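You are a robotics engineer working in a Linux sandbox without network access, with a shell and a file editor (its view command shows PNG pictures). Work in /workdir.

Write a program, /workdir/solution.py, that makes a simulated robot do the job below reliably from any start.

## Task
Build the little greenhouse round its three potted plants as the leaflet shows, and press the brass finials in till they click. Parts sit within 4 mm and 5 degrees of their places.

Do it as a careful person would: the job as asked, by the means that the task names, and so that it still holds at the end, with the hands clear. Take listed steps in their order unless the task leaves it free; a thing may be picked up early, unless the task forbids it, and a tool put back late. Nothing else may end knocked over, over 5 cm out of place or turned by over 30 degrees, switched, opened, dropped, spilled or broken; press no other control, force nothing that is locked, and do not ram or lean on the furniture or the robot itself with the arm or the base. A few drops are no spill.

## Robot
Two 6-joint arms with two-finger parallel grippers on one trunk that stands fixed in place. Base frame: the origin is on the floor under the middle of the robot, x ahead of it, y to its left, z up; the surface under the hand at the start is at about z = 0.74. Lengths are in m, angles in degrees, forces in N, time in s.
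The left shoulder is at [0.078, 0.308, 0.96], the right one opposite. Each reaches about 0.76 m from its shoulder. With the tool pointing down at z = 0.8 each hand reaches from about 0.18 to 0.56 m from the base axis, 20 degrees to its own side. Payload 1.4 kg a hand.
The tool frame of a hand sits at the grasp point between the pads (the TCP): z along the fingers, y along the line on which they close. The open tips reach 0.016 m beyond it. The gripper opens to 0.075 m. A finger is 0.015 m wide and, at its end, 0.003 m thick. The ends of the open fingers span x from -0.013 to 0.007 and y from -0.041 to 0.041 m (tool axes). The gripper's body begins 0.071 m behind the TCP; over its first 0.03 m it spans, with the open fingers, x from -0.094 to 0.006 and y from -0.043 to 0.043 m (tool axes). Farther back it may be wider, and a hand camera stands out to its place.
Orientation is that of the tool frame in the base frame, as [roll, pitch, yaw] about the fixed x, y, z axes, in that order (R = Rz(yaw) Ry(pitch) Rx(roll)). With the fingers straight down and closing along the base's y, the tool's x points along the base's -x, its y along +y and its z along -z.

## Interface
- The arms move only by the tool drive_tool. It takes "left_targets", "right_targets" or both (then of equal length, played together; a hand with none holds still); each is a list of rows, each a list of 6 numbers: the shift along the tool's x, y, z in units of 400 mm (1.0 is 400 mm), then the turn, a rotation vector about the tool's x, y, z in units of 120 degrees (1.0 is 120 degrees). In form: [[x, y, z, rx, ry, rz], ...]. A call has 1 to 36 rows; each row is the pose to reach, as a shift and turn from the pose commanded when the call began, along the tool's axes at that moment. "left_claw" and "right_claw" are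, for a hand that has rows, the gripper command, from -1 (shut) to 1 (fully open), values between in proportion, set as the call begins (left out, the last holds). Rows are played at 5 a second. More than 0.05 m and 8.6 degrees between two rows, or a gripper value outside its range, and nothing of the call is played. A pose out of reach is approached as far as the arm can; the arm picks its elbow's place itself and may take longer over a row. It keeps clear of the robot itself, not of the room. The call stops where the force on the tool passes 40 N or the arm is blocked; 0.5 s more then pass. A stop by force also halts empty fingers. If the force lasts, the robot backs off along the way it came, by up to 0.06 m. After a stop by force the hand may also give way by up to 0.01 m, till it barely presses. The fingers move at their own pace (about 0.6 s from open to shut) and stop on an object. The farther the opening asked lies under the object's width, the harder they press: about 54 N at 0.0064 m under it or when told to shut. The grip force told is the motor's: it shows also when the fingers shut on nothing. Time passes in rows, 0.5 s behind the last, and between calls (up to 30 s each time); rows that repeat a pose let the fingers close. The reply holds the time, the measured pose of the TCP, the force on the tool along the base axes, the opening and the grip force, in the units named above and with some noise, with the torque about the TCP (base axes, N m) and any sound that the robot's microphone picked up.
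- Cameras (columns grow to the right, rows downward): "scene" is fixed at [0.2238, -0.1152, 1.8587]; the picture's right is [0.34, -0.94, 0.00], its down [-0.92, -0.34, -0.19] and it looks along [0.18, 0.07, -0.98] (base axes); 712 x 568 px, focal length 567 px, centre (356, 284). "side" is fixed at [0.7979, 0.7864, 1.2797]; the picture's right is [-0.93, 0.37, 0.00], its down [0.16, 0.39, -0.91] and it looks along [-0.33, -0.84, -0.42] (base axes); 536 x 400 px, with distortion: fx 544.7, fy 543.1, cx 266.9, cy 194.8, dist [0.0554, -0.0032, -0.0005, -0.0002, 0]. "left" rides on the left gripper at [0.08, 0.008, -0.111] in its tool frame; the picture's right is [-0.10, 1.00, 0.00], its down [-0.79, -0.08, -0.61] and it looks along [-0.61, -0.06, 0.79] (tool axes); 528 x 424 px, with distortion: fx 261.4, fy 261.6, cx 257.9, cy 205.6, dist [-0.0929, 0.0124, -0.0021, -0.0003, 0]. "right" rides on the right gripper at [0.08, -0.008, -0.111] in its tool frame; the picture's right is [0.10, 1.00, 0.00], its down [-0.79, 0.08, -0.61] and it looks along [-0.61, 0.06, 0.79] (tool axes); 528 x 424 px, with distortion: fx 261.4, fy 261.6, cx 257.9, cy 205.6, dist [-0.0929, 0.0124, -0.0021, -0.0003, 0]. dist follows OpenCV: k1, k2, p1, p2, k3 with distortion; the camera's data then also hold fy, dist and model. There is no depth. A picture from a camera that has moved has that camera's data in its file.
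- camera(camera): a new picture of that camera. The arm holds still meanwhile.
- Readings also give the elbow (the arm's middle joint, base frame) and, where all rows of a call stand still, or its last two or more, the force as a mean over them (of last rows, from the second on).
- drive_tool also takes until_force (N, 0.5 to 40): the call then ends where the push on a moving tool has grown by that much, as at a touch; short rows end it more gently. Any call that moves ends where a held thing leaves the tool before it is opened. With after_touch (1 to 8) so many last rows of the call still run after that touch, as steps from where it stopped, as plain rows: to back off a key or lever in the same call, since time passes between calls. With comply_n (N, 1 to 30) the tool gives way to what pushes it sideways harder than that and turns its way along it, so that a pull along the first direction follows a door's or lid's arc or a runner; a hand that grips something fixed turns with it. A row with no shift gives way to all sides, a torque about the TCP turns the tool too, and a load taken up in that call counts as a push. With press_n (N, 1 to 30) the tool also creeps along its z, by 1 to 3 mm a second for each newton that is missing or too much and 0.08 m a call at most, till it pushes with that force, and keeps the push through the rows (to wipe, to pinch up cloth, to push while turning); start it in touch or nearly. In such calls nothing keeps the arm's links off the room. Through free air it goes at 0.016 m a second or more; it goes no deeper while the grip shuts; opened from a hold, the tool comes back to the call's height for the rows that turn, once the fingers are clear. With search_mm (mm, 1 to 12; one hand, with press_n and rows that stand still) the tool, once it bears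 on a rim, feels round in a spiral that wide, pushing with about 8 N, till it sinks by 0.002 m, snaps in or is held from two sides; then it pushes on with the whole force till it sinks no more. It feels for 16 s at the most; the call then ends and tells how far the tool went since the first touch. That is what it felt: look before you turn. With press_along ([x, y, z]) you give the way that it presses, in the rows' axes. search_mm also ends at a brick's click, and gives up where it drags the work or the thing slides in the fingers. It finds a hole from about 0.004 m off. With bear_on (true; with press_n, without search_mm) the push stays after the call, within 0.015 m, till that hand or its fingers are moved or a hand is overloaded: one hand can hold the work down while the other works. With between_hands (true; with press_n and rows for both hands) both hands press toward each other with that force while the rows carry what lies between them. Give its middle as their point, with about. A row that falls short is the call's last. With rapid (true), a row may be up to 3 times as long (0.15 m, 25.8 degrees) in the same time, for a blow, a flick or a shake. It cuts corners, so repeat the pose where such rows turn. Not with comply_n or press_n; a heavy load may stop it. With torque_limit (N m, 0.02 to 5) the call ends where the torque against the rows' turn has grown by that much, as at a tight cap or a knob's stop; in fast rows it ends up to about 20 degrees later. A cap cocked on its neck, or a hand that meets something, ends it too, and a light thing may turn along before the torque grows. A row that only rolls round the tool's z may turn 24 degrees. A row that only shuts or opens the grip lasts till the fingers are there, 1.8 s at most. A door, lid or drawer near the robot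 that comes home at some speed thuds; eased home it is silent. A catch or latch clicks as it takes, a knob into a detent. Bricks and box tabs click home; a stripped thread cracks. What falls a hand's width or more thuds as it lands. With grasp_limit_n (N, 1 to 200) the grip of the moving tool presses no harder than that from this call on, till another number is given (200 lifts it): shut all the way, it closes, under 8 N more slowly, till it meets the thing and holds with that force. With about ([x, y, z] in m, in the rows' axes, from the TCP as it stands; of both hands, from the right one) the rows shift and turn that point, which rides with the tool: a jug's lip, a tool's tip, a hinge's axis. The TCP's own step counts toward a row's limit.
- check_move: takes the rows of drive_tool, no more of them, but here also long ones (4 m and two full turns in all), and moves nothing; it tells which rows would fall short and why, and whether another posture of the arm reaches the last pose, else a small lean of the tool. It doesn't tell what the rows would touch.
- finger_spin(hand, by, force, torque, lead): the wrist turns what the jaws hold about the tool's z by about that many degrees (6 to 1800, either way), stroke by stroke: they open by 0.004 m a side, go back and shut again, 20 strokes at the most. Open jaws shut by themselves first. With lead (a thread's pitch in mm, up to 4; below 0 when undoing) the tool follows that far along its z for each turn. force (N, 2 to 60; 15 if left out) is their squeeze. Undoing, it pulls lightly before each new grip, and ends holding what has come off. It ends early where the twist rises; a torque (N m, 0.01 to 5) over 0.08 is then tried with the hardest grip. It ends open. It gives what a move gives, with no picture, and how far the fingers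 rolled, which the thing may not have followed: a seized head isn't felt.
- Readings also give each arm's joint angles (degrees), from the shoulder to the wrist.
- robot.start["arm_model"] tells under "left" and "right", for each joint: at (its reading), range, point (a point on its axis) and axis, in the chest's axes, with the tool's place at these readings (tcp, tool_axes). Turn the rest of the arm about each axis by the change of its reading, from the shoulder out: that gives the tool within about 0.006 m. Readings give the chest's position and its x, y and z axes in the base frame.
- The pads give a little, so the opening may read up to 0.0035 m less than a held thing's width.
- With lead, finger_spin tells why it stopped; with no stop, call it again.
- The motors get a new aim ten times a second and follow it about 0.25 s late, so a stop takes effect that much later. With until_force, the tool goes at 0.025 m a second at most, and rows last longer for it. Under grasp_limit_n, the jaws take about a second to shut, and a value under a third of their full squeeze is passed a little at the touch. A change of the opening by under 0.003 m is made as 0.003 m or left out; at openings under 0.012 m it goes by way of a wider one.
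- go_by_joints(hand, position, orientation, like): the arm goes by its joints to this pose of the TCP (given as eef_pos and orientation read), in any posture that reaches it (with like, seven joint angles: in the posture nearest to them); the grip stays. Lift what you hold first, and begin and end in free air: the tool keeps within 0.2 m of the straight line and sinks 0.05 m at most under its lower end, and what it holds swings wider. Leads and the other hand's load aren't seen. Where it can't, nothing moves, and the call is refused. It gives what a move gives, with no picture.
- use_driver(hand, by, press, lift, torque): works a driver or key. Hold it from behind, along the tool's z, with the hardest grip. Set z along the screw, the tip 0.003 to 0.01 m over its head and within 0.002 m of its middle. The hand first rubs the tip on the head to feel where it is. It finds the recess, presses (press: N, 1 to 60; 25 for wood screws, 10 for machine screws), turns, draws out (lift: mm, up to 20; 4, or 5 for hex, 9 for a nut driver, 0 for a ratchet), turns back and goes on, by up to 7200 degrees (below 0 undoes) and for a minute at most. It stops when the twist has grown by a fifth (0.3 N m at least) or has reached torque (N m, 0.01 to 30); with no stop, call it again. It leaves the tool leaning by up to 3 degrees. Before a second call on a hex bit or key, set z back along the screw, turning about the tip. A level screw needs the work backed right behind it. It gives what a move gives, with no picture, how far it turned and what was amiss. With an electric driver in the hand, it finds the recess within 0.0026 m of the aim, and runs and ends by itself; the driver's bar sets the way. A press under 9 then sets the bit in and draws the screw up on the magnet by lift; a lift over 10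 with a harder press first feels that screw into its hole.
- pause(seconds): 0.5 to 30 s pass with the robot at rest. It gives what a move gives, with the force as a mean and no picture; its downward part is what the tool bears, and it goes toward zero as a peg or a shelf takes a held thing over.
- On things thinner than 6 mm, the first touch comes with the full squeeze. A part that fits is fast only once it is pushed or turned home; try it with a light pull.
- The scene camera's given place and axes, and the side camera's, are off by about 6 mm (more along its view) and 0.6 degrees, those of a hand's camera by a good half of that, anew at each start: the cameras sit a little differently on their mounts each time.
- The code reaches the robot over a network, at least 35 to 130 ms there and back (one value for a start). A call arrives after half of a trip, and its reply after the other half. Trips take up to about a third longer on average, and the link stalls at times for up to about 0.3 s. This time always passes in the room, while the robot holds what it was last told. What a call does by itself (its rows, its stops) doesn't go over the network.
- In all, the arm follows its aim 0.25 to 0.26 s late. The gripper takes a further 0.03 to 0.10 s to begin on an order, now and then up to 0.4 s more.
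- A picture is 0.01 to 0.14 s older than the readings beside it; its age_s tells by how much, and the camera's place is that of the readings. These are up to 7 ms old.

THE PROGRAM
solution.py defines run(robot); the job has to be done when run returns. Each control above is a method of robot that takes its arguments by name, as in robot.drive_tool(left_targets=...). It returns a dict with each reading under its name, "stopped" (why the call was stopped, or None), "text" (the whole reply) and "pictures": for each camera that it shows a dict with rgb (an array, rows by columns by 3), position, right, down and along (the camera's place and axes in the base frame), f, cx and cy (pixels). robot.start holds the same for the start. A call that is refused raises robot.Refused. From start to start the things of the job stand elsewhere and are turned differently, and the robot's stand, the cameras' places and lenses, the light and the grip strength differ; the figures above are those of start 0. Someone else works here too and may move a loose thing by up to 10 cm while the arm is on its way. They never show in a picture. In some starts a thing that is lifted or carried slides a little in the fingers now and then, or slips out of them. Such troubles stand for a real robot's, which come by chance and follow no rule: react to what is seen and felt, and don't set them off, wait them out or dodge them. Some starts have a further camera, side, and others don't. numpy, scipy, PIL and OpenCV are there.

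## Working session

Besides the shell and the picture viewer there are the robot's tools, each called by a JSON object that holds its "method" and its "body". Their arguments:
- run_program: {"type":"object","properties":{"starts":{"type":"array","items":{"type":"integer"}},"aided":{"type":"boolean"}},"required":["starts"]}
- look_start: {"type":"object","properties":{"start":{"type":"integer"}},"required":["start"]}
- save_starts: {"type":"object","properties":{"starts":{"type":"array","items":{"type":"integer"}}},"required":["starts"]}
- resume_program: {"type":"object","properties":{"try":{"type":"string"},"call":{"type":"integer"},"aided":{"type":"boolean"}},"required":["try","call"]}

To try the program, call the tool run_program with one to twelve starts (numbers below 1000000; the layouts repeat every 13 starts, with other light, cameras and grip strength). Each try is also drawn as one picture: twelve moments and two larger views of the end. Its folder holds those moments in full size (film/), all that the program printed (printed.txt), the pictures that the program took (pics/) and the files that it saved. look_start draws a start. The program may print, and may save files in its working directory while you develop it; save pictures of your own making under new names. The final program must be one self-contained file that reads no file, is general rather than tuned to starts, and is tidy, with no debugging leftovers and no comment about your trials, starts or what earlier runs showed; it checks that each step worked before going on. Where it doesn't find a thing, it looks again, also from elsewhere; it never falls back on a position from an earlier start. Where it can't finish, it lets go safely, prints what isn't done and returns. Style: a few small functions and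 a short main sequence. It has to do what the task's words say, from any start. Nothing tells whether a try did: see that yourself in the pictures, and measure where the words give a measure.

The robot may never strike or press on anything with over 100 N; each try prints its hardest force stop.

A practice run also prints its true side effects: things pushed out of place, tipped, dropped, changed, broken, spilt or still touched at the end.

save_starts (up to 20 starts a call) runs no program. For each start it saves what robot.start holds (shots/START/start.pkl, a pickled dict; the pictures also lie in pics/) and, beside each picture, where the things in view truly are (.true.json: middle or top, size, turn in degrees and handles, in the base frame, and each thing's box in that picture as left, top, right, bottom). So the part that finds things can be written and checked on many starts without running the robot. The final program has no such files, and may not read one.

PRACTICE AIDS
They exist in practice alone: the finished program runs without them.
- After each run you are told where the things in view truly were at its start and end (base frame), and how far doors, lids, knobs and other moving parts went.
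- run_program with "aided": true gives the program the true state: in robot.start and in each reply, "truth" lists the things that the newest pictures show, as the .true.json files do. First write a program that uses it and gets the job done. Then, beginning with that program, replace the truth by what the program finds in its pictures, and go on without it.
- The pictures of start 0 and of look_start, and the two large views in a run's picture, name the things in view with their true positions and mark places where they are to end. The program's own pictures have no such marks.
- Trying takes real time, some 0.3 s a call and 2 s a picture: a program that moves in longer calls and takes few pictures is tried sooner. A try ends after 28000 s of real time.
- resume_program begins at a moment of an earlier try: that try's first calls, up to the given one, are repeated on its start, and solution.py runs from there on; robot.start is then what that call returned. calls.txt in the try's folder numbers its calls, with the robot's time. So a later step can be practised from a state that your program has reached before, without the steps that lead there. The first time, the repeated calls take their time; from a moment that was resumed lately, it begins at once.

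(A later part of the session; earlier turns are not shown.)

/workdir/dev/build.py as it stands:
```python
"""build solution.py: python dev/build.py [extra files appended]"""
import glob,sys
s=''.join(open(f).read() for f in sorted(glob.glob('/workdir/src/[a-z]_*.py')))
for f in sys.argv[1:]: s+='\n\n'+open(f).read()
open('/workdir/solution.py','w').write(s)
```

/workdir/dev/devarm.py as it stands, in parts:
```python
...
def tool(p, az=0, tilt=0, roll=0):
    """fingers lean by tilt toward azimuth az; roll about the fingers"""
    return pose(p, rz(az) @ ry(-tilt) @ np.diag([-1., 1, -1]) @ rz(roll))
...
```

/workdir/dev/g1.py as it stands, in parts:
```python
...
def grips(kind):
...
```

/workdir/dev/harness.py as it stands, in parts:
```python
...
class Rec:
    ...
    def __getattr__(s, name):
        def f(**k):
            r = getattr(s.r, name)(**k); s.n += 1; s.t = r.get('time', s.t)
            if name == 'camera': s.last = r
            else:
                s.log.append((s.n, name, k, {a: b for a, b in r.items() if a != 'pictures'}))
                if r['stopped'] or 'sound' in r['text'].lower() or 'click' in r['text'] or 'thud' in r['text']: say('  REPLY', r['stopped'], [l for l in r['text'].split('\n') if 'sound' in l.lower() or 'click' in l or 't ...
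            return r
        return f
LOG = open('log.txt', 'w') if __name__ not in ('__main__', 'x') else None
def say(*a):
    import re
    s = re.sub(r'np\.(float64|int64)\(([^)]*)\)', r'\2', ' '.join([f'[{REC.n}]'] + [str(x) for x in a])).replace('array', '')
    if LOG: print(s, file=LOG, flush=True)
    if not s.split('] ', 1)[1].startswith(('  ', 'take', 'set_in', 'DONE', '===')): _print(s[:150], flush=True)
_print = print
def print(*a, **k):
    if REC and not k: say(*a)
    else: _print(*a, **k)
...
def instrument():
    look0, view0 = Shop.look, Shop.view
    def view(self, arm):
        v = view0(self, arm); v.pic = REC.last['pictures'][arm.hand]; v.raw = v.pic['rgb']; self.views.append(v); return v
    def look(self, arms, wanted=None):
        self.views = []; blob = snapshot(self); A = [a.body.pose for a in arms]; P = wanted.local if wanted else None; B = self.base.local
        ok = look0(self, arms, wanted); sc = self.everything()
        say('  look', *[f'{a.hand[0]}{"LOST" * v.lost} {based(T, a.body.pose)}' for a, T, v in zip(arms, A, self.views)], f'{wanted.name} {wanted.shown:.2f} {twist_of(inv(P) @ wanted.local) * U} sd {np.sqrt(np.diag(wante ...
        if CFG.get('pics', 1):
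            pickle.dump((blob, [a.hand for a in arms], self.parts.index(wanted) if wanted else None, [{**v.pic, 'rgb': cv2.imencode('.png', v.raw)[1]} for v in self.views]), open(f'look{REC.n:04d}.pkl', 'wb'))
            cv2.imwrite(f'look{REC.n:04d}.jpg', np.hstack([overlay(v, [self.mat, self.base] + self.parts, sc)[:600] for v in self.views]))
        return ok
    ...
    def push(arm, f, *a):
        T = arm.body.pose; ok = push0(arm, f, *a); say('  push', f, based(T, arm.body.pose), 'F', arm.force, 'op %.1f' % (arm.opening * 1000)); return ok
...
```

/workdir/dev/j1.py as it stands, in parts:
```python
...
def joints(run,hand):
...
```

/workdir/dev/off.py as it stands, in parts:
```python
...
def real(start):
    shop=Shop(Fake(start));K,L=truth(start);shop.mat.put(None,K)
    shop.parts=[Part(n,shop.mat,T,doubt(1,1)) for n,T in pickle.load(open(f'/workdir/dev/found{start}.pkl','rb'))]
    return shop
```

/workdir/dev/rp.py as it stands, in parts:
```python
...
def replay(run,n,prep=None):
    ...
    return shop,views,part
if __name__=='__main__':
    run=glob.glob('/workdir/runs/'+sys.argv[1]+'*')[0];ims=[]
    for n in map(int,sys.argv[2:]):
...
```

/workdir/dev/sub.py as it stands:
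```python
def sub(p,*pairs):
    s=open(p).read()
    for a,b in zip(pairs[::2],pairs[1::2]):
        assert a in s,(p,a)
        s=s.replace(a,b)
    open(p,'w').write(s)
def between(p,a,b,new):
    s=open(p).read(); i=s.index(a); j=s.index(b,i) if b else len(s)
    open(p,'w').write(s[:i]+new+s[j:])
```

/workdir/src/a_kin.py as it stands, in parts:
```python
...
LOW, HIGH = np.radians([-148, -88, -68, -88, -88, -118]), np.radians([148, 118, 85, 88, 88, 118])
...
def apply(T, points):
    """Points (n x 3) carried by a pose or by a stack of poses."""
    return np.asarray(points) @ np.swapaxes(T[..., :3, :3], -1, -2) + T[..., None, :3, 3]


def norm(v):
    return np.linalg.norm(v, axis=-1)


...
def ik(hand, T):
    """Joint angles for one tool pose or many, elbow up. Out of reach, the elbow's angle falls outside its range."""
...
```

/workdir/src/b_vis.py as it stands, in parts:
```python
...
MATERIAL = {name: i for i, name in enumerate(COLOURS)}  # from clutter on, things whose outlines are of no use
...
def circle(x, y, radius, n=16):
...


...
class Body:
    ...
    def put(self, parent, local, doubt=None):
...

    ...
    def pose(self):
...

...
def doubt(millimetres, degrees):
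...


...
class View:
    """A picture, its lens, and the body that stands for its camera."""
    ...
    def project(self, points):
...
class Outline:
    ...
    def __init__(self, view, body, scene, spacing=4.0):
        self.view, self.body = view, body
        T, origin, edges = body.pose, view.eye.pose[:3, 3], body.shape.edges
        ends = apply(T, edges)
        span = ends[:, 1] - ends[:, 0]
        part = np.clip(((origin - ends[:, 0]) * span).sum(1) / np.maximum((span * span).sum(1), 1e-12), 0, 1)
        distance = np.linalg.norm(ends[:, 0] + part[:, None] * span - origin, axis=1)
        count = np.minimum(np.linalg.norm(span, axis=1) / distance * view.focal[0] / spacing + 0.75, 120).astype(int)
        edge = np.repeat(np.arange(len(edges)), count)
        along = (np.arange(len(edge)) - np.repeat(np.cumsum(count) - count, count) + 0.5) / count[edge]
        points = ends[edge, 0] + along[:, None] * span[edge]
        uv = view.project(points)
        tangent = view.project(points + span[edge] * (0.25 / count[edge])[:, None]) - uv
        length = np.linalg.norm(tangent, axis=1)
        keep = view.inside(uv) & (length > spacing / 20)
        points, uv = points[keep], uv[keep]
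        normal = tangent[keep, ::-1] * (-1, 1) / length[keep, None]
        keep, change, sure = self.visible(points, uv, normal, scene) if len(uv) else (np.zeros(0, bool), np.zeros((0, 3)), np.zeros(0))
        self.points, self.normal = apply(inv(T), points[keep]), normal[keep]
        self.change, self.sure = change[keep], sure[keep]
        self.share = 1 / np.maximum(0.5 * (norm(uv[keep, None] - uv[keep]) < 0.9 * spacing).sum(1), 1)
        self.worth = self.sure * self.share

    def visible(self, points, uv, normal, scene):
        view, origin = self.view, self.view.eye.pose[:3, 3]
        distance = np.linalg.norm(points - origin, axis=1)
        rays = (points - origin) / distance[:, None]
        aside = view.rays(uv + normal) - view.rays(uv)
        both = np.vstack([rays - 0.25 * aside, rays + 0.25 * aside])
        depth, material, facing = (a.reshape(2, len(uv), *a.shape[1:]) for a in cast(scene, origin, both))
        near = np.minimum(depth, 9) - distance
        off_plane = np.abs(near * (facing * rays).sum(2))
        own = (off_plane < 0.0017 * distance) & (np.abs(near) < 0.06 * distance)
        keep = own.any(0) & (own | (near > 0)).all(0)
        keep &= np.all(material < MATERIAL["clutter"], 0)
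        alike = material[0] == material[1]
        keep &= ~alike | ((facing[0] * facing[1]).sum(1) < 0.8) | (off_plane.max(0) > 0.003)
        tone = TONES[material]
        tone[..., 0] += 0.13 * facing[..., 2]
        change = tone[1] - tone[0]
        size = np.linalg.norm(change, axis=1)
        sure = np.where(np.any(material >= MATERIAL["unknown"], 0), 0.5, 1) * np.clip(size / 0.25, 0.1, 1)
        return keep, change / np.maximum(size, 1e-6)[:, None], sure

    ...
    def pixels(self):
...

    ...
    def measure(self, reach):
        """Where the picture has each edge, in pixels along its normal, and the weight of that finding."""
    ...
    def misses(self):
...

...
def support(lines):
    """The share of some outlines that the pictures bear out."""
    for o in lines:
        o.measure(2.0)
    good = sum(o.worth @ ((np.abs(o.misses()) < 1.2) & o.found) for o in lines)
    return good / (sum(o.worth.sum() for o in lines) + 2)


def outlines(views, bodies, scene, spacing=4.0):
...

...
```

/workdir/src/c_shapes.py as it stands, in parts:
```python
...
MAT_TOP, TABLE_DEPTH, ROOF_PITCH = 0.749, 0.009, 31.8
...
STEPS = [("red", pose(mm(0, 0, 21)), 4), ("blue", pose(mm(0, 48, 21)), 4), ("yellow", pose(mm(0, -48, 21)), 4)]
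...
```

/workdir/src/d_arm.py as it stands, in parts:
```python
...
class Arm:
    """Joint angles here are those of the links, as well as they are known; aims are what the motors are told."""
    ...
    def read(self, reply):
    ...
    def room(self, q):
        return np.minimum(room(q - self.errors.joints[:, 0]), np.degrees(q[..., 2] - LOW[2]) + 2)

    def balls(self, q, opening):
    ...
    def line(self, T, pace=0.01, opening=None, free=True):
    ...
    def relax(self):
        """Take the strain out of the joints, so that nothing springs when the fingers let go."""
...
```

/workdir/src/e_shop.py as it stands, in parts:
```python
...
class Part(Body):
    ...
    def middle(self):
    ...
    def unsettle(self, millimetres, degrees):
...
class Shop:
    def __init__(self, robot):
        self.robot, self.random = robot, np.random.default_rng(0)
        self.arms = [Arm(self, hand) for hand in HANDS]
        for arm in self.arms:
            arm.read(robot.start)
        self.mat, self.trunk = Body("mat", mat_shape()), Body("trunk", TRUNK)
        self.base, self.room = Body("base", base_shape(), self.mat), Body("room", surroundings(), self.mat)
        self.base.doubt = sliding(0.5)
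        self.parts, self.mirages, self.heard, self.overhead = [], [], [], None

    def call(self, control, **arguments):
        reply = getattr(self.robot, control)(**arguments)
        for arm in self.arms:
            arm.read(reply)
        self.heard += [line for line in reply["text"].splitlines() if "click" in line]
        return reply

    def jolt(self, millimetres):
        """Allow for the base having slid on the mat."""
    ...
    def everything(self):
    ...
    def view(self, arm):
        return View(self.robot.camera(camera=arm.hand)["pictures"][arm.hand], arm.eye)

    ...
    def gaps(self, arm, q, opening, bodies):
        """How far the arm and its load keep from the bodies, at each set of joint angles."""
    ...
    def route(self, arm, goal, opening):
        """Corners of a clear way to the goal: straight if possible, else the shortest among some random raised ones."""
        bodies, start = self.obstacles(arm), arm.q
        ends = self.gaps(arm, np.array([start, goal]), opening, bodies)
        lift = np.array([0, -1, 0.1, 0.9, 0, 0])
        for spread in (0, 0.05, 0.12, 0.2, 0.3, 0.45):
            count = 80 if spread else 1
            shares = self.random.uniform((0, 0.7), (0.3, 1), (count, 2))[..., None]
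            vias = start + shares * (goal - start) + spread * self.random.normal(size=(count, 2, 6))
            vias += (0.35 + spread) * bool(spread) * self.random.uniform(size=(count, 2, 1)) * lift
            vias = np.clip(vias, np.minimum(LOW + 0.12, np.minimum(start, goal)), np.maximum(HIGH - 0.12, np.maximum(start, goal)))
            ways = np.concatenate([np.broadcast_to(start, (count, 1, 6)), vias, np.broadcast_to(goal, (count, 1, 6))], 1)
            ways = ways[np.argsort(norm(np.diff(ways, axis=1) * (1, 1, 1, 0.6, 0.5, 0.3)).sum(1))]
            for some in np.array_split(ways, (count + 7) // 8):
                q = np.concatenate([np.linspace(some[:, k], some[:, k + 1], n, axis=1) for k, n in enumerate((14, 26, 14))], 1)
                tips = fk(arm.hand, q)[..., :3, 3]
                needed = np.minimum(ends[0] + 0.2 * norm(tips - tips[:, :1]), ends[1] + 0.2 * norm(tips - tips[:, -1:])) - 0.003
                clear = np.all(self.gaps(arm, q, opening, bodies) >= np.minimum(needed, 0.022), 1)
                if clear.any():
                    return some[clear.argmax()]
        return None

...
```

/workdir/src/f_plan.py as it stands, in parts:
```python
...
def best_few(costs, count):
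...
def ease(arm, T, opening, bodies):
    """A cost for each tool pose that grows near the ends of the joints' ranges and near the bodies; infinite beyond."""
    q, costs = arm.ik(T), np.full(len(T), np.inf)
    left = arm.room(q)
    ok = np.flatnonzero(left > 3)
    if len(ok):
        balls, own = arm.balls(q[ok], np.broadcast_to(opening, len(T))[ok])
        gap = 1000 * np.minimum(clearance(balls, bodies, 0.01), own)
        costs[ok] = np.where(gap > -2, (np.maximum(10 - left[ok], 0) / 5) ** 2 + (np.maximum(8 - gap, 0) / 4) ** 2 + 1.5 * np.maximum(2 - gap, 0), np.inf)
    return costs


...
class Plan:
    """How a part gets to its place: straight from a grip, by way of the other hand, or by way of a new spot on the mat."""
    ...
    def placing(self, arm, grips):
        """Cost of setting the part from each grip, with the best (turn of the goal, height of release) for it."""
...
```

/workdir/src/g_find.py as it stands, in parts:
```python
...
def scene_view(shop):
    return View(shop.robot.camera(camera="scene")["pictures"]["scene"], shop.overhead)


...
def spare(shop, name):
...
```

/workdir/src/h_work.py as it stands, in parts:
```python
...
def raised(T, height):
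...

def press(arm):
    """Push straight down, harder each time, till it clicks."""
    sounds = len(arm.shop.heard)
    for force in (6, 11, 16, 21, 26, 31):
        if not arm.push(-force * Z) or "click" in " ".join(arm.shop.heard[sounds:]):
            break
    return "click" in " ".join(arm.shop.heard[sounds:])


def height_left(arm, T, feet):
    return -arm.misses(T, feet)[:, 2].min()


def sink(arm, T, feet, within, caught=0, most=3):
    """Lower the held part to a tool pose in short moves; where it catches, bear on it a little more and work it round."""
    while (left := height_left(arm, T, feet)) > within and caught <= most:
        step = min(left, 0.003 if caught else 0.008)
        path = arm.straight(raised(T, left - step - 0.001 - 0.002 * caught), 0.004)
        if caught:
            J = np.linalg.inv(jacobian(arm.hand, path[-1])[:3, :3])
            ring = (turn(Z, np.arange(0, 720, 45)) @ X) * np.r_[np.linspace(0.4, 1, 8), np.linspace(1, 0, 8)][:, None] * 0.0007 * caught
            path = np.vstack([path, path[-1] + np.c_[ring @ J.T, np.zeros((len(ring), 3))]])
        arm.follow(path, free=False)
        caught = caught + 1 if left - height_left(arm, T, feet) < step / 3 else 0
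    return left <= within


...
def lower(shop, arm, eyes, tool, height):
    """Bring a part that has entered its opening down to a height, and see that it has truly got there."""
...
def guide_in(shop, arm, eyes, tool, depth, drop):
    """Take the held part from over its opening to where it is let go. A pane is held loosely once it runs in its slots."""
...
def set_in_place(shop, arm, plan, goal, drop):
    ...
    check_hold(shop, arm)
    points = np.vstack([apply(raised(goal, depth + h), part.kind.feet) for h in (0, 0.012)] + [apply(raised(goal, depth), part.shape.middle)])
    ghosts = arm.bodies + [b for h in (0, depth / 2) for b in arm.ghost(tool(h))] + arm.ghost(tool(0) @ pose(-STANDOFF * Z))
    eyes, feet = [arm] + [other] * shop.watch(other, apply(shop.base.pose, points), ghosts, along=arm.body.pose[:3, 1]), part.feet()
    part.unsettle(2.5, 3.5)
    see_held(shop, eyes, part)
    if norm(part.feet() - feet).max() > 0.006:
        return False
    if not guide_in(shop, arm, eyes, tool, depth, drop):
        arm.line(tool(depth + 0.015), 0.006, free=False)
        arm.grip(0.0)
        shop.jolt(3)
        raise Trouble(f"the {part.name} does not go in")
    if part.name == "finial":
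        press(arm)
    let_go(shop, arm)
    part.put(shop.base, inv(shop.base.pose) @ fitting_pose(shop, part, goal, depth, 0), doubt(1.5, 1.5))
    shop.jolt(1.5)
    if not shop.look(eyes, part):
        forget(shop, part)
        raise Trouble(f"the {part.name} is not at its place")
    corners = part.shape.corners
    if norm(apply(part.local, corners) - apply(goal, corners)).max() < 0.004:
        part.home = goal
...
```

View /tmp/a.jpg

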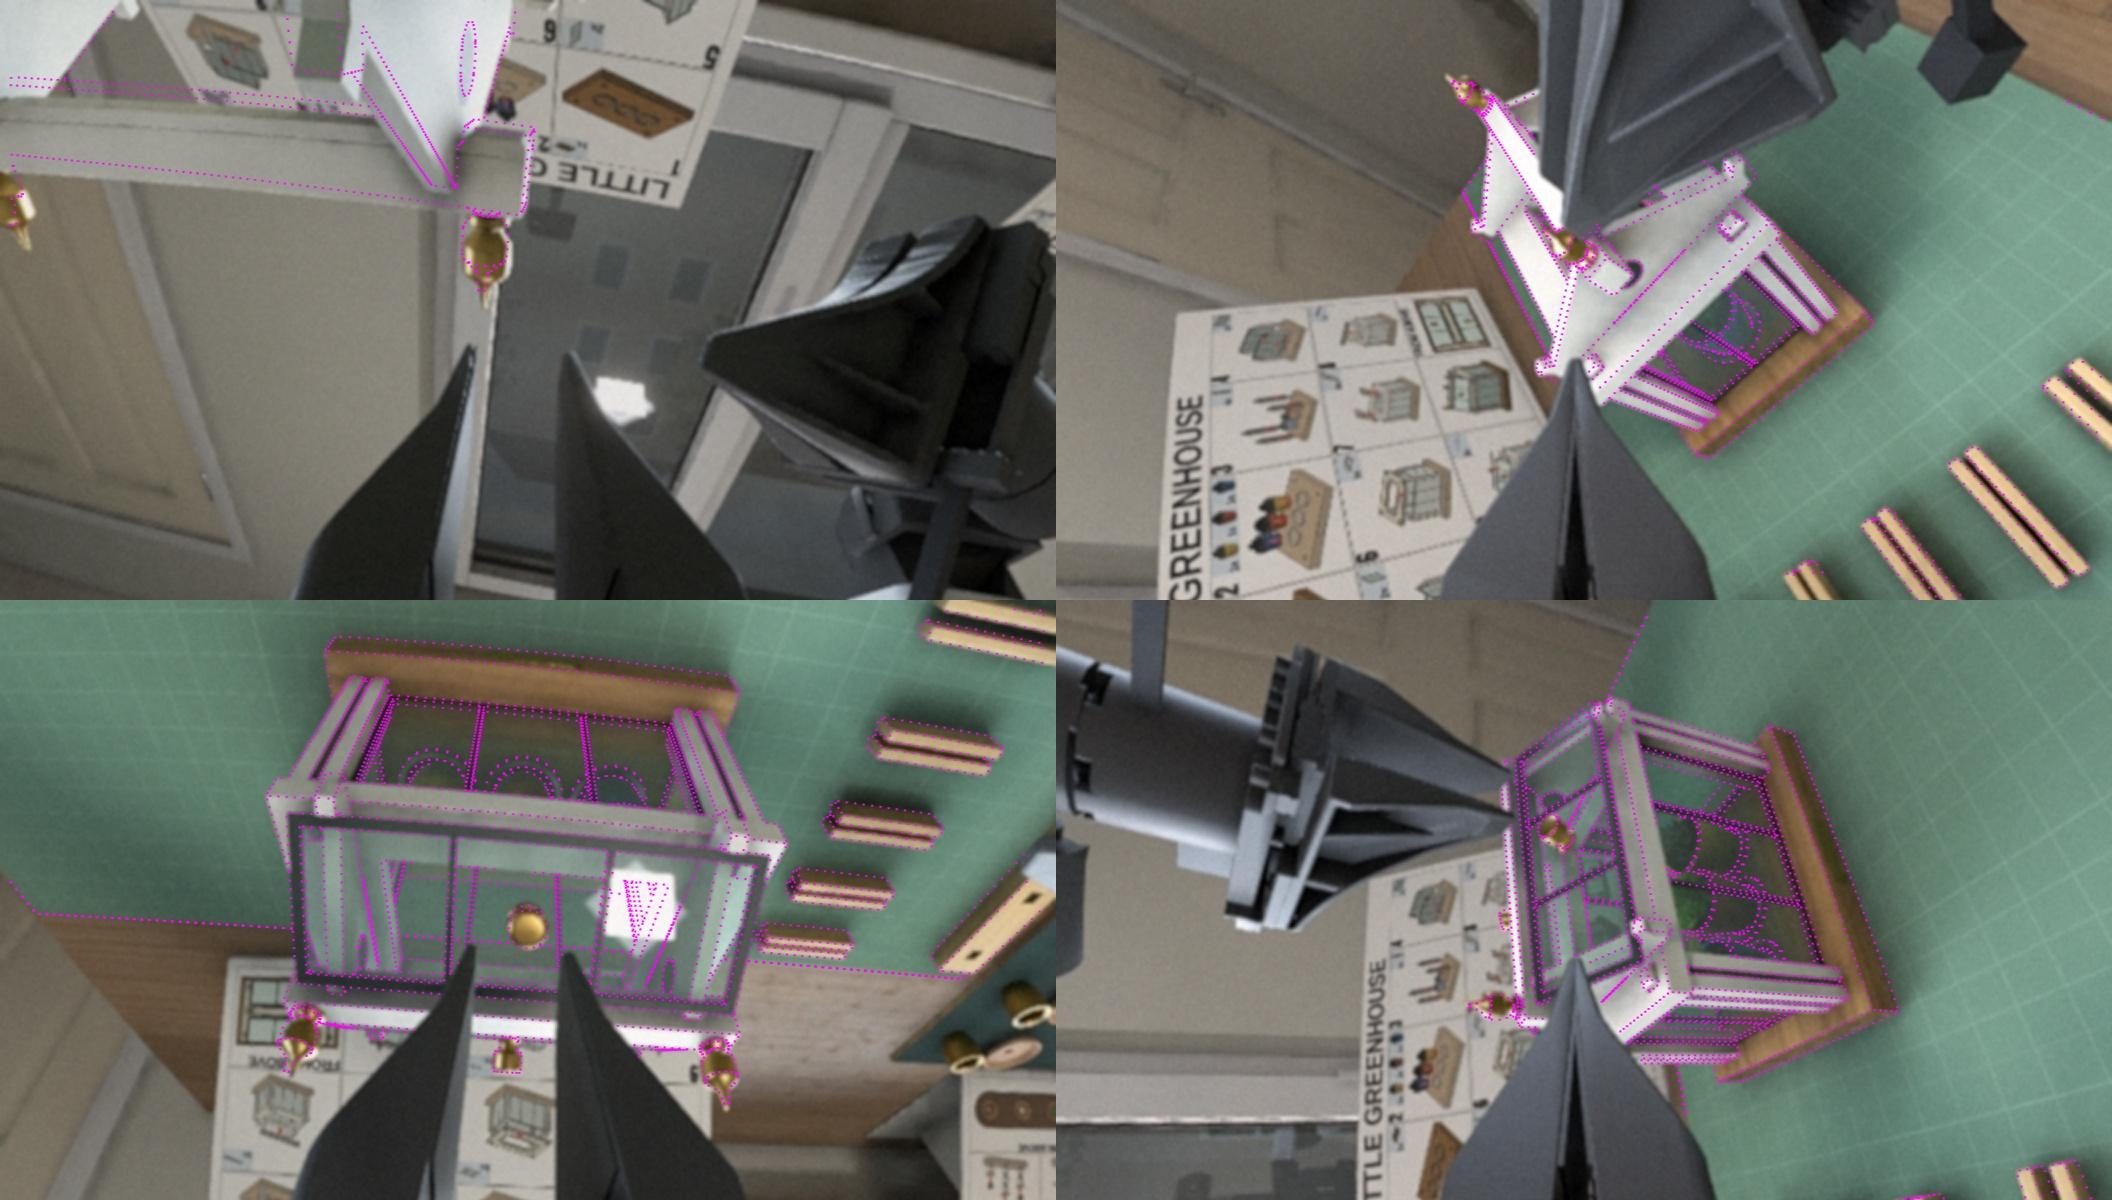

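```bash
cd /workdir && tail -3 runs/020_start1/calls.txt | cut -c1-150; grep -n "" runs/020_start1/calls.txt | sed -n '720,726p' | cut -c1-150
cat > dev/x7.py <<'E'
for cam in ('scene','left','right'):
    r=robot.camera(camera=cam)
    for t in r.get('truth',[]):
        if any(w in json.dumps(t) for w in ('finial','ridge')): _print(cam, json.dumps(t)[:330])
E
echo '{"extra":"/workdir/dev/x7.py"}' > dev/cfg.json; python dev/build.py dev/harness.py
```

```text
1031 1730.5 s drive_tool
1032 1730.6 s camera
1033 1730.7 s camera
720:720 1103.4 s drive_tool
721:721 1103.5 s camera
722:722 1103.6 s camera
723:723 1106.6 s drive_tool
724:724 1108.2 s drive_tool
725:725 1109.8 s drive_tool
726:726 1111.4 s drive_tool
```

{"method": "resume_program", "body": {"try": "020_start1", "call": 1033, "aided": true}}

```text
start 1: the program ran to its end; ended at 1733 s after 3 calls; force stops 0; side effects: none; picture: runs/021_start1/film.png
truly, at the start (base frame, m): small aloe pot middle [0.343, -0.107, 0.778], turned -30.0 degrees; small moss pot middle [0.261, 0.081, 0.778], turned -154.0 degrees; small houseleek pot middle [0.302, -0.008, 0.778], turned 85.0 degrees; corner post middle [0.56, 0.35, 0.816], turned -90.0 degrees; corner post middle [0.5, 0.35, 0.816], turned -90.0 degrees; corner post middle [0.44, 0.35, 0.816], turned -90.0 degrees; corner post middle [0.38, 0.35, 0.816], turned -90.0 degrees; wide pane middle [0.57, 0.21, 0.798], turned -90.0 degrees; narrow pane middle [0.466, 0.21, 0.798], turned -90.0 degrees; wide pane middle [0.518, 0.21, 0.798], turned -90.0 degrees; narrow pane middle [0.414, 0.21, 0.798], turned -90.0 degrees; eaves frame middle [0.525, -0.27, 0.755], turned -90.0 degrees; ridge bar middle [0.347, -0.375, 0.758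], turned 0.0 degrees; gable middle [0.355, 0.21, 0.776], turned -90.0 degrees; roof pane middle [0.395, -0.24, 0.758], turned -90.0 degrees; gable middle [0.295, 0.21, 0.776], turned -90.0 degrees
truly, at the end (base frame, m): small aloe pot middle [0.462, 0.034, 0.799], turned -44.0 degrees; small moss pot middle [0.464, -0.017, 0.799], turned -31.0 degrees; small houseleek pot middle [0.463, -0.062, 0.799], turned 98.0 degrees; corner post middle [0.419, 0.066, 0.82], turned 179.0 degrees; corner post middle [0.511, 0.064, 0.82], turned -1.0 degrees; corner post middle [0.417, -0.095, 0.82], turned 89.0 degrees; corner post middle [0.508, -0.096, 0.82], turned 179.0 degrees; wide pane middle [0.418, -0.015, 0.819], turned -91.0 degrees; narrow pane middle [0.463, -0.096, 0.82], turned 0.0 degrees; wide pane middle [0.509, -0.016, 0.819], turned -91.0 degrees; narrow pane middle [0.465, 0.065, 0.82], turned -1.0 degrees; eaves frame middle [0.422, 0.07, 0.843], turned -177.0 degrees; ridge bar middle [0.434, -0.047, 0.875], turned 118.0 degrees; gable middle [0.485, 0.041, 0.873], turned -15.0 degrees; roof pane middle [0.374, -0.061, 0.825], turned 42.0 degrees; gable middle [0.583, 0.014, 0.752], turned -131.0 degrees
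[0] resume /workdir/runs/020_start1/step19_1033.pkl
scene {"name": "ridge bar", "centre": [0.434, -0.047, 0.875], "size": [0.17, 0.012, 0.018], "yaw": 118.0, "tilt": 90, "foot_top_z": [0.869, 0.881]}
left {"name": "ridge bar", "centre": [0.434, -0.047, 0.875], "size": [0.17, 0.012, 0.018], "yaw": 118.0, "tilt": 90, "foot_top_z": [0.869, 0.881]}
right {"name": "ridge bar", "centre": [0.434, -0.047, 0.875], "size": [0.17, 0.012, 0.018], "yaw": 118.0, "tilt": 90, "foot_top_z": [0.869, 0.881]}
[1033] END 19 t=0 real=2
```

```bash
cd /workdir && cat > /tmp/e.py <<'E'
exec(open('/workdir/dev/sub.py').read())
sub('src/d_arm.py',
"""        return np.minimum(room(q - self.errors.joints[:, 0]), np.degrees(q[..., 2] - LOW[2]) + 2)
""","""        \"\"\"Degrees left to the ends of the ranges, and to where the wrist's axes come so near in line that it steers badly.\"\"\"
        return np.min([room(q - self.errors.joints[:, 0]), np.degrees(q[..., 2] - LOW[2]) + 2, 72 - np.degrees(np.abs(q[..., 4]))], 0)
""")
sub('src/f_plan.py',
"""        costs[ok] = np.where(gap > -2, (np.maximum(10 - left[ok], 0) / 5) ** 2 + (np.maximum(8 - gap, 0) / 4) ** 2 + 1.5 * np.maximum(2 - gap, 0), np.inf)
""","""        tight = (np.maximum(8 - gap, 0) / 4) ** 2 + 1.5 * np.maximum(2 - gap, 0)
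        cramped = (np.maximum(10 - left[ok], 0) / 5) ** 2 + (np.maximum(np.degrees(np.abs(q[ok, 4])) - 45, 0) / 12) ** 2
        skyward = 4 * np.maximum(T[ok, 2, :3] @ arm.eye.local[:3, 2] + 0.3, 0)
        costs[ok] = np.where(gap > -2, tight + cramped + skyward, np.inf)
""")
sub('src/e_shop.py',
"""        self.heard += [line for line in reply["text"].splitlines() if "click" in line]
""","""        self.heard += str(reply.get("heard") or "")
""",
"= [], [], [], None", "= [], [], \"\", None",
"""View(self.robot.camera(camera=arm.hand)["pictures"][arm.hand], arm.eye)""","""View(self.picture(arm.hand), arm.eye)""",
"""    def view(self, arm):
""","""    def picture(self, camera):
        return self.call("camera", camera=camera)["pictures"][camera]

    def view(self, arm):
""",
"""                needed = np.minimum(ends[0] + 0.2 * norm(tips - tips[:, :1]), ends[1] + 0.2 * norm(tips - tips[:, -1:])) - 0.003
                clear = np.all(self.gaps(arm, q, opening, bodies) >= np.minimum(needed, 0.022), 1)
""","""                gone, ahead = tips - tips[:, :1], tips - tips[:, -1:]
                needed = np.minimum(ends[0] + 0.2 * norm(gone), ends[1] + 0.2 * norm(ahead)) - 0.003
                lowest = np.minimum(tips[:, :1, 2] + 0.5 * norm(gone[..., :2]), tips[:, -1:, 2] + 0.5 * norm(ahead[..., :2])) - 0.01
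                clear = np.all(tips[..., 2] > np.minimum(lowest, MAT_TOP + 0.09), 1)
                clear[clear] = np.all(self.gaps(arm, q[clear], opening, bodies) >= np.minimum(needed[clear], 0.022), 1) if clear.any() else False
""")
sub('src/g_find.py','shop.robot.camera(camera="scene")["pictures"]["scene"]','shop.picture("scene")')
sub('src/b_vis.py',
"""        o.measure(2.0)
    good = sum(o.worth @ ((np.abs(o.misses()) < 1.2) & o.found) for o in lines)""",
"""        o.measure(2.0)
    good = sum(o.worth @ ((np.abs(o.misses()) < o.leeway) & o.found) for o in lines)""",
"""        self.worth = self.sure * self.share
""","""        self.worth = self.sure * self.share
        self.leeway = np.clip(0.0006 * view.focal[0] / norm(points[keep] - origin), 1.2, 2.0)
""")
between('src/h_work.py','def press(arm)','def height_left','''def clicked(shop):
    return "snap" in shop.heard or "click" in shop.heard


def press(shop, arm, eyes, tool):
    """Push the held part straight down, harder each time, till it clicks. Failing that, line it up anew and push again."""
    for _ in range(3):
        for force in (6, 8.5, 11, 14, 17, 20):
            if clicked(shop) or not arm.push(-force * Z):
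                break
        arm.relax()
        if clicked(shop):
            break
        arm.held.unsettle(1.5, 2)
        shop.jolt(2)
        shop.look(eyes, arm.held)
        arm.line(tool(0.001), 0.002, free=False)
    return clicked(shop)


''')
sub('src/h_work.py',
"""    while (left := height_left(arm, T, feet)) > within and caught <= most:
""","""    least = height_left(arm, T, feet)
    while (left := height_left(arm, T, feet)) > within and caught <= most:
""",
"""        caught = caught + 1 if left - height_left(arm, T, feet) < step / 3 else 0
""","""        caught = caught + 1 if least - height_left(arm, T, feet) < step / 3 else 0
        least = min(least, height_left(arm, T, feet))
""",
"""    if not guide_in(shop, arm, eyes, tool, depth, drop):
""","""    shop.heard = ""
    if not guide_in(shop, arm, eyes, tool, depth, drop):
""",
"""    if part.name == "finial":
        press(arm)
""","""    if part.name == "finial" and not press(shop, arm, eyes, tool):
        print("The finial has not clicked.")
""")
sub('dev/harness.py',
"""            if name == 'camera': s.last = r
            else:
                s.log.append((s.n, name, k, {a: b for a, b in r.items() if a != 'pictures'}))
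                if r['stopped'] or 'sound' in r['text'].lower() or 'click' in r['text'] or 'thud' in r['text']: say('  REPLY', r['stopped'], [l for l in r['text'].split('\\n') if 'sound' in l.lower() or 'click' in l or 'thud' in l])
""","""            if name == 'camera': s.last = r
            s.log.append((s.n, name, k, {a: b for a, b in r.items() if a != 'pictures'}))
            if r.get('stopped') or r.get('heard'): say('REPLY', name, r.get('stopped'), r.get('heard'))
""")
E
python /tmp/e.py && python dev/build.py dev/harness.py && python dev/rp.py 020 635 647 600 616 | cut -c1-150; cat dev/g3.py; python - <<'E'
import pickle,glob
L=pickle.load(open(glob.glob('/workdir/runs/021*/log.pkl')[0],'rb'))
print(len(L))
E
cat dev/off.py
```

```text
635 gable 0.46 [(np.float64(0.5), 104), (np.float64(0.43), 96)] [-0.2 -0.   0.1 -0.1  0.2 -0.1] 1.8s
647 gable 0.40 [(np.float64(0.16), 77), (np.float64(0.53), 125)] [ 0.2 -0.3 -0.1  0.  -0.1 -0.1] 1.7s
exec(open('/workdir/dev/off.py').read())
for start in map(int,sys.argv[1:]):
    shop=real(start);s=f'START {start} {shop.mat.pose[:2,3]}';t0=time.time()
    for name,place,depth in STEPS:
        res=[];some=[p for p in shop.parts if p.name==name and p.home is None]
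        for part in some:
            plan=Plan(shop,part,place,depth/1000)
            c,_,*g=plan.first_grip()
            if np.isfinite(c): res.append((c,part,plan,g))
        if not some: s+=f' | MISSING {name}';continue
        if not res: s+=f' | FAIL {name} {part.local[:2,3]*1000}';part=some[0]
        else:
            c,part,plan,(arm,g,way)=min(res,key=lambda r:r[0]);t=f' | {name} {c:.1f}{arm.hand[0]} t{np.degrees(np.arccos(np.clip(-(part.pose@g.poses[0])[2,2],-1,1))):.0f}'+f' skew{g.skews[0]:.0f}'*bool(g.skews[0]);c0=c
            for k in range(4):
                c,what,how=plan.onward(arm,g)[0];t+=f' >{what} {c:.1f}'
                if what!='pass':break
                arm,g=shop.other(arm),how
            if what=='place': t+=f' t{np.degrees(np.arccos(np.clip(-(how[0]@g.poses[0])[2,2],-1,1))):.0f}'+f' drop{how[1]*1000:.0f}'*bool(how[1])
            if c0>4.5 or k or what!='place': s+=t
        part.put(shop.mat,place,doubt(.5,.5));part.home=place
    print(s,f'({time.time()-t0:.0f}s)',flush=True)
0
"""offline shop from saved starts"""
import time,sys,pickle,json,glob
for f in sorted(glob.glob('/workdir/src/[a-h]_*.py')): exec(compile(open(f).read(),f,'exec'))
np.set_printoptions(precision=2,suppress=True,linewidth=200)
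NAMES={'corner post':'post','wide pane':'wide','narrow pane':'narrow','gable':'gable','eaves frame':'eaves','ridge bar':'ridge','roof pane':'roof','small aloe pot':'blue','small moss pot':'red','small houseleek pot':'yellow'}
def truth(start):
    T={}
    for f in glob.glob(f'/workdir/shots/{start%13}/pics/*.true.json'):
        for t in json.load(open(f))['things']: T[(t['name'],tuple(t['centre']))]=t
    w=max(t['centre'] for t in T.values() if t['name']=='wide pane')
    K=pose((w[0]-.11,w[1]-.225,.749))
    return K,[(NAMES[t['name']],inv(K)@pose((*t['centre'][:2],t['foot_top_z'][0]),turn(Z,t['yaw']+90.))) for t in T.values()]
class Fake:
    def __init__(s,start): s.start=pickle.load(open(f'/workdir/shots/{start%13}/start.pkl','rb'))
def offline(start):
    shop=Shop(Fake(start));K,L=truth(start);shop.mat.put(None,K)
    shop.parts=[Part(n,shop.mat,pose(p),doubt(.5,.5)) for n,p in RACKED]+[Part(n,shop.mat,T,doubt(1,1)) for n,T in L if n in LOOSE]
    rng=np.random.default_rng(start)
    for n in ('roof','roof','finial','finial')[sum(p.name=='roof' for p in shop.parts):]:
        while 1:
            T=pose((rng.uniform(-.22,.1),rng.uniform(-.35,.35),.006*(n=='finial')),turn(Z,rng.uniform(0,360))@(turn(Y,90.) if n=='finial' else np.eye(3)))
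            if clearance(carried(pose(.012*Z)@K@T,KINDS[n].balls)[None],shop.standing())[0]>.008:break
        shop.parts.append(Part(n,shop.mat,T,doubt(1,1)))
    return shop
def overlay(view,bodies,scene,s=2):
    im=cv2.resize(np.clip(view.rgb[...,::-1],0,255).astype(np.uint8),None,fx=s,fy=s,interpolation=cv2.INTER_CUBIC)
    for o in outlines([view],bodies,scene,3/s*1.5):
        for u in o.pixels(): cv2.circle(im,tuple(((u+.5)*s*16-8).astype(int)),8,(255,0,255),-1,cv2.LINE_AA,4)
    return im
def parked(start):
    L=pickle.load(open(f'/workdir/runs/009_start{start}/log.pkl','rb'));shop=Shop(Fake(start))
    for a in shop.arms: a.reading=a.aim=L[a.hand,0.075][2];a.update()
    return shop,L
def real(start):
    shop=Shop(Fake(start));K,L=truth(start);shop.mat.put(None,K)
    shop.parts=[Part(n,shop.mat,T,doubt(1,1)) for n,T in pickle.load(open(f'/workdir/dev/found{start}.pkl','rb'))]
    return shopTraceback (most recent call last):
  File "/workdir/dev/rp.py", line 17, in <module>
    shop,views,part=replay(run,n)
                    ~~~~~~^^^^^^^
  File "/workdir/dev/rp.py", line 4, in replay
    blob,hands,w,pics=pickle.load(open(f'{run}/look{n:04d}.pkl','rb'))
                                  ~~~~^^^^^^^^^^^^^^^^^^^^^^^^^^^^^^^
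FileNotFoundError: [Errno 2] No such file or directory: '/workdir/runs/020_start1/look0600.pkl'
```

```bash
cd /workdir && cat > dev/sv.py <<'E'
"""support view: sv.py RUN N  (green = borne out, red = not)"""
exec(open('/workdir/dev/rp.py').read().split("if __name__=='__main__':\n    run=")[0])
run=glob.glob('/workdir/runs/'+sys.argv[1]+'*')[0];ims=[]
for n in map(int,sys.argv[2:]):
  shop,views,part=replay(run,n)
  for v in views:
    L=outlines([v],[part],shop.everything(),2.4);support(L)
    c=v.project(part.middle()[None])[0];uv=v.project(apply(part.pose,part.shape.corners));r=int(np.clip(np.abs(uv-c).max()*1.2,40,200));s=350/r
    M=np.array([[s,0,350-s*c[0]],[0,s,350-s*c[1]]]);im=cv2.warpAffine(v.raw[...,::-1],M,(700,700),flags=cv2.INTER_CUBIC)
    for o in L:
        for u,m,f,l,w in zip(o.pixels(),o.misses(),o.found,o.leeway,o.worth):
            cv2.circle(im,tuple((M@np.r_[u,1]*16).astype(int)),int(10+24*w),(0,200,0) if f and abs(m)<l else (0,0,255),-1,cv2.LINE_AA,4)
    ims.append(im[100:600])
cv2.imwrite('/tmp/a.jpg',np.hstack(ims[:2]) if len(ims)<4 else np.vstack([np.hstack(ims[:2]),np.hstack(ims[2:4])]))
E
python dev/sv.py 020 647
```

```text
647 gable 0.40 [(np.float64(0.16), 77), (np.float64(0.53), 125)] [ 0.2 -0.3 -0.1  0.  -0.1 -0.1] 1.8s
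```

View /tmp/a.jpg

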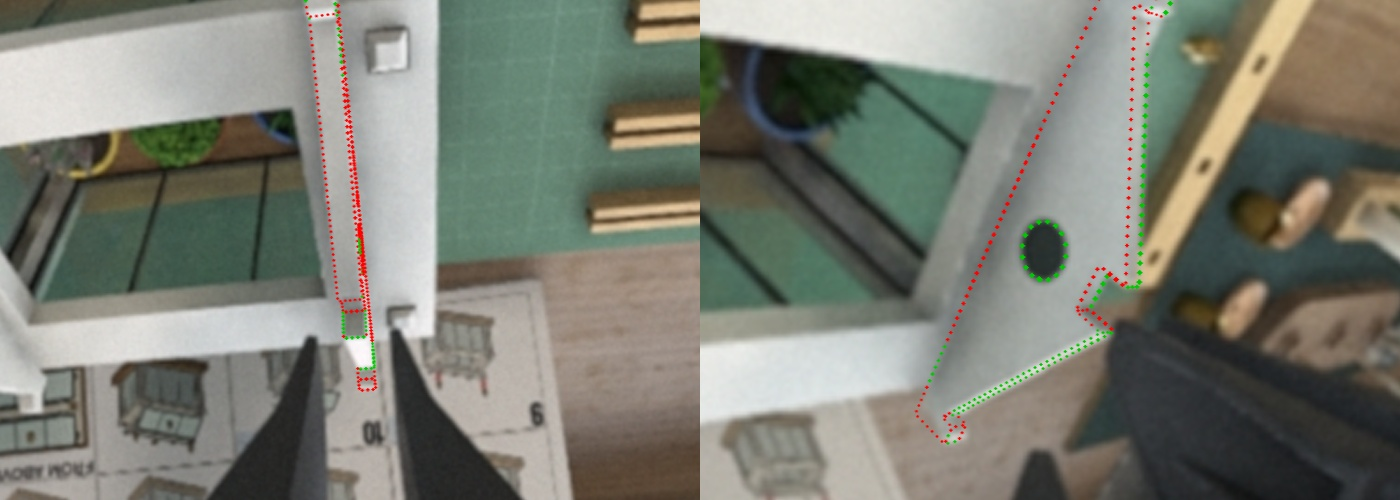

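```bash
cd /workdir && python - <<'E'
exec(open('/workdir/dev/sub.py').read())
sub('src/b_vis.py',"sure = np.where(np.any(material >= MATERIAL[\"unknown\"], 0), 0.5, 1) * np.clip(size / 0.25, 0.1, 1)",
"sure = np.where(alike, 0.3, np.where(np.any(material >= MATERIAL[\"unknown\"], 0), 0.5, 1)) * np.clip(size / 0.25, 0.1, 1)")
E
python dev/rp.py 020 635 647 616 691 733 567| cut -c1-150; ls dev/found*; (python dev/g3.py 0 2 3 4 5 6 > /tmp/g3a.txt &  python dev/g3.py 1 7 8 9 10 11 > /tmp/g3b.txt; wait); cat /tmp/g3a.txt /tmp/g3b.txt
```

```text
635 gable 0.62 [(np.float64(0.64), 71), (np.float64(0.59), 65)] [-0.2 -0.1  0.1 -0.1  0.2 -0.1] 1.8s
647 gable 0.53 [(np.float64(0.14), 39), (np.float64(0.69), 85)] [ 0.2 -0.3 -0.1 -0.  -0.2 -0. ] 1.9s
616 gable 0.57 [(np.float64(0.32), 37), (np.float64(0.71), 59)] [ 0.  -0.3 -0.1 -0.   0.   0.5] 1.7s
691 ridge 0.94 [(np.float64(0.96), 92), (np.float64(0.84), 48)] [-0.3 -0.3  0.2  0.1  0.1  0.3] 1.3s
733 finial 0.71 [(np.float64(0.61), 20), (np.float64(0.76), 20)] [-0.3 -2.   0.1  0.7 -0.  -0. ] 1.0s
567 eaves 0.98 [(np.float64(0.98), 565), (np.float64(0.95), 196)] [ 0.2 -0.6 -0.1 -0.  -0.  -0.4] 1.5s
dev/found0.pkl
dev/found1.pkl
dev/found10.pkl
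dev/found11.pkl
dev/found2.pkl
dev/found3.pkl
dev/found4.pkl
dev/found5.pkl
dev/found6.pkl
dev/found7.pkl
dev/found8.pkl
dev/found9.pkl
START 0 [ 0.56 -0.12] | red 5.7l t23 >park 4.3 | post 8.2r t68 >place 4.2 t68 | post 7.3l t68 >place 5.1 t68 | wide 23.6r t53 skew16 >pass 18.3 >place 13.9 t82 drop18 | wide 10.5l t60 skew-16 >place 4.5 t60 | narrow 8.3l t53 >pass 7.9 >place 2.3 t23 drop9 | ridge 9.4r t60 >place 7.3 t60 | finial 5.8l t15 >place 4.5 t75 | finial 13.3r t53 >place 3.0 t38 | roof 4.7r t67 >place 1.2 t37 (50s)
START 2 [ 0.51 -0.12] | post 4.5l t53 >place 3.3 t53 | wide 13.0l t30 >pass 13.0 >place 8.3 t68 | wide 5.1l t53 skew-8 >place 2.5 t53 | finial 5.4l t23 >place 3.9 t68 | finial 7.3l t23 >place 3.9 t68 (45s)
START 3 [0.56 0.04] | FAIL wide [ 58. 225.] | wide 5.3l t30 skew12 >place 2.9 t30 drop18 | narrow 4.5l t53 >place 2.9 t53 | narrow 10.6l t15 >pass 10.6 >pass 5.6 >place 1.1 t30 | ridge 7.2r t60 >place 5.3 t60 | finial 6.6l t15 >place 4.4 t75 | finial 7.9l t0 >park 7.3 (31s)
START 4 [ 0.46 -0.07] | MISSING finial (40s)
START 5 [ 0.51 -0.02] | wide 8.4l t45 skew4 >place 7.2 t45 drop18 | narrow 4.9l t53 >place 3.3 t53 | finial 5.1l t30 >place 3.3 t60 | roof 6.1r t0 >park 6.1 (37s)
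START 6 [ 0.56 -0.02] | post 5.9l t60 >place 4.2 t60 | FAIL wide [ 58. 225.] | wide 6.5l t53 skew-12 >place 2.7 t53 | narrow 8.0l t38 >pass 8.0 >place 2.9 t30 | ridge 14.1r t61 >place 5.8 t60 | finial 5.2l t30 >place 3.3 t60 | roof 5.5l t75 >place 2.1 t45 (25s)
START 1 [ 0.46 -0.02] | finial 5.0l t38 >place 2.8 t53 | finial 8.1l t7 >park 7.2 (59s)
START 7 [ 0.56 -0.07] | post 8.8l t75 >place 6.1 t75 | post 4.9l t53 >place 3.7 t53 | FAIL wide [ 58. 225.] | wide 7.6l t53 skew-8 >place 4.8 t53 drop9 | narrow 7.2l t45 >pass 7.2 >place 2.0 t45 | ridge 7.2r t60 >place 5.3 t60 | finial 4.5l t45 >place 2.0 t45 (32s)
START 8 [ 0.51 -0.07] | post 6.2l t68 >place 4.0 t68 | wide 13.1l t23 >pass 12.9 >place 7.1 t60 | wide 4.6l t38 skew-12 >place 2.1 t38 | narrow 6.9r t53 >place 5.4 t53 drop9 | MISSING finial (36s)
START 9 [0.46 0.04] | finial 5.1l t30 >place 3.3 t60 | finial 6.4l t7 >place 4.9 t82 (37s)
START 10 [0.56 0.04] | FAIL wide [ 58. 225.] | wide 5.3l t30 skew12 >place 2.9 t30 drop18 | narrow 4.5l t53 >place 2.9 t53 | narrow 10.6l t15 >pass 10.6 >pass 5.6 >place 1.1 t30 | ridge 9.2r t8 >park 9.1 | finial 4.7l t37 >place 2.7 t53 | finial 10.1l t1 >place 5.4 t90 | roof 4.6l t75 >place 1.8 t45 (28s)
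START 11 [0.51 0.04] | wide 7.6l t45 skew8 >place 6.3 t45 drop18 | finial 5.9r t0 >place 5.3 t90 | finial 16.4l t22 >park 8.7 (35s)
```

```bash
cd /workdir && cat > dev/g6.py <<'E'
exec(open('/workdir/dev/off.py').read())
Arm.room=lambda self,q: np.min([room(q - self.errors.joints[:, 0]), np.degrees(q[..., 2] - LOW[2]) + 2], 0)
for start in map(int,sys.argv[1:]):
    shop=real(start)
    for name,place,depth in STEPS[:7]:
        part=spare(shop,name)[0];part.put(shop.mat,place,doubt(.5,.5));part.home=place
    name,place,depth=STEPS[7];part=spare(shop,name)[1];plan=Plan(shop,part,place,depth/1000)
    print('START',start,shop.mat.pose[:2,3])
    for arm in shop.arms:
        c,h=plan.placing(arm,plan.grips)
        for i in best_few(c,3):
            T=h[i][0]@plan.grips.poses[i]
            print(' ',arm.hand,np.isfinite(c).sum(),f'{c[i]:.1f} drop {h[i][1]}',(T[:3,3]*1000).round(),'z',T[:3,2],'q',[np.degrees(arm.ik(raised(shop.base.pose@T,z))).round().astype(int).tolist() for z in (h[i][1],.131)])
E
python dev/g6.py 3 6 7 0 8
```

```text
START 3 [0.56 0.04]
  left 10 15.4 drop 0.018 [ 46.  32. 110.] z [ 0.   -0.99 -0.13] q [[-8, 65, -33, 12, -79, 44], [-8, 59, -48, 33, -79, 44]]
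  left 10 15.8 drop 0.009 [ 46.  32. 117.] z [ 0.   -0.99 -0.13] q [[-8, 65, -33, 12, -79, 44], [-8, 59, -50, 35, -79, 44]]
  left 10 16.8 drop 0.018 [ 46.  44. 110.] z [ 0.   -0.99 -0.13] q [[-6, 65, -35, 19, -80, 49], [-6, 61, -52, 41, -80, 49]]
  right 24 12.5 drop 0.018 [ 46. -32. 110.] z [ 0.    0.99 -0.13] q [[15, 67, -33, -7, 73, -26], [15, 59, -44, 12, 73, -26]]
  right 24 12.9 drop 0.009 [ 46. -32. 117.] z [ 0.    0.99 -0.13] q [[15, 67, -33, -7, 73, -26], [15, 59, -46, 14, 73, -26]]
  right 24 13.4 drop 0.018 [ 46. -44. 110.] z [ 0.    0.99 -0.13] q [[14, 66, -32, -5, 75, -28], [14, 58, -43, 14, 75, -28]]
START 6 [ 0.56 -0.02]
  left 16 13.2 drop 0.018 [ 46.  32. 110.] z [ 0.   -0.99 -0.13] q [[-13, 66, -31, -4, -75, 30], [-13, 58, -43, 16, -75, 30]]
  left 16 13.6 drop 0.009 [ 46.  32. 117.] z [ 0.   -0.99 -0.13] q [[-13, 66, -31, -4, -75, 30], [-13, 58, -44, 17, -75, 30]]
  left 16 14.1 drop 0.018 [ 46.  44. 110.] z [ 0.   -0.99 -0.13] q [[-12, 65, -31, -1, -76, 32], [-12, 58, -43, 18, -76, 32]]
  right 17 14.4 drop 0.018 [ 46. -32. 110.] z [ 0.    0.99 -0.13] q [[10, 65, -31, 4, 78, -37], [10, 58, -44, 24, 78, -37]]
  right 17 14.7 drop 0.009 [ 46. -32. 117.] z [ 0.    0.99 -0.13] q [[10, 65, -31, 4, 78, -37], [10, 58, -46, 26, 78, -37]]
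  right 17 15.4 drop 0.018 [ 46. -44. 110.] z [ 0.    0.99 -0.13] q [[9, 64, -32, 9, 79, -41], [9, 58, -46, 29, 79, -41]]
START 7 [ 0.56 -0.07]
  left 16 11.9 drop 0.018 [ 46.  32. 110.] z [ 0.   -0.99 -0.13] q [[-18, 69, -36, -9, -71, 22], [-18, 62, -48, 10, -71, 22]]
  left 16 12.3 drop 0.009 [ 46.  32. 117.] z [ 0.   -0.99 -0.13] q [[-18, 69, -36, -10, -71, 22], [-18, 62, -50, 11, -71, 22]]
  left 16 12.6 drop 0.018 [ 46.  44. 110.] z [ 0.   -0.99 -0.13] q [[-17, 68, -35, -9, -72, 24], [-17, 61, -46, 10, -72, 24]]
START 0 [ 0.56 -0.12]
  left 14 11.9 drop 0.018 [ 46.  32. 116.] z [ 0. -1. -0.] q [[-22, 78, -43, -35, -68, 0], [-22, 67, -47, -19, -68, 0]]
  left 14 12.5 drop 0.018 [ 46.  44. 116.] z [ 0. -1. -0.] q [[-21, 76, -40, -36, -69, 0], [-21, 65, -44, -21, -69, 0]]
  left 14 12.6 drop 0.018 [ 46.  44. 110.] z [ 0.   -0.99 -0.13] q [[-21, 73, -44, -9, -68, 19], [-21, 68, -59, 11, -68, 19]]
START 8 [ 0.51 -0.07]
  left 50 6.5 drop 0.009 [ 46.   7. 112.] z [-0.   -0.92 -0.38] q [[-24, 60, -31, 17, -58, 41], [-24, 58, -55, 43, -58, 41]]
  left 50 6.5 drop 0.009 [ 46.   7. 112.] z [ 0.   -0.92 -0.38] q [[-24, 60, -31, 17, -58, 41], [-24, 58, -55, 43, -58, 41]]
  left 50 6.5 drop 0.009 [ 46.  19. 112.] z [ 0.   -0.92 -0.38] q [[-23, 59, -29, 17, -58, 42], [-23, 56, -52, 43, -58, 42]]
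  right 69 6.7 drop 0.0 [ 46.  17. 112.] z [ 0.    0.92 -0.38] q [[13, 55, -22, 29, 64, -59], [13, 51, -44, 55, 64, -59]]
  right 69 7.0 drop 0.0 [ 46.   5. 113.] z [ 0.    0.87 -0.5 ] q [[13, 55, -28, 41, 57, -65], [13, 58, -64, 74, 57, -65]]
  right 69 7.1 drop 0.0 [ 46.  -7. 113.] z [ 0.    0.87 -0.5 ] q [[12, 55, -28, 43, 58, -67], [12, 58, -64, 76, 58, -67]]
```

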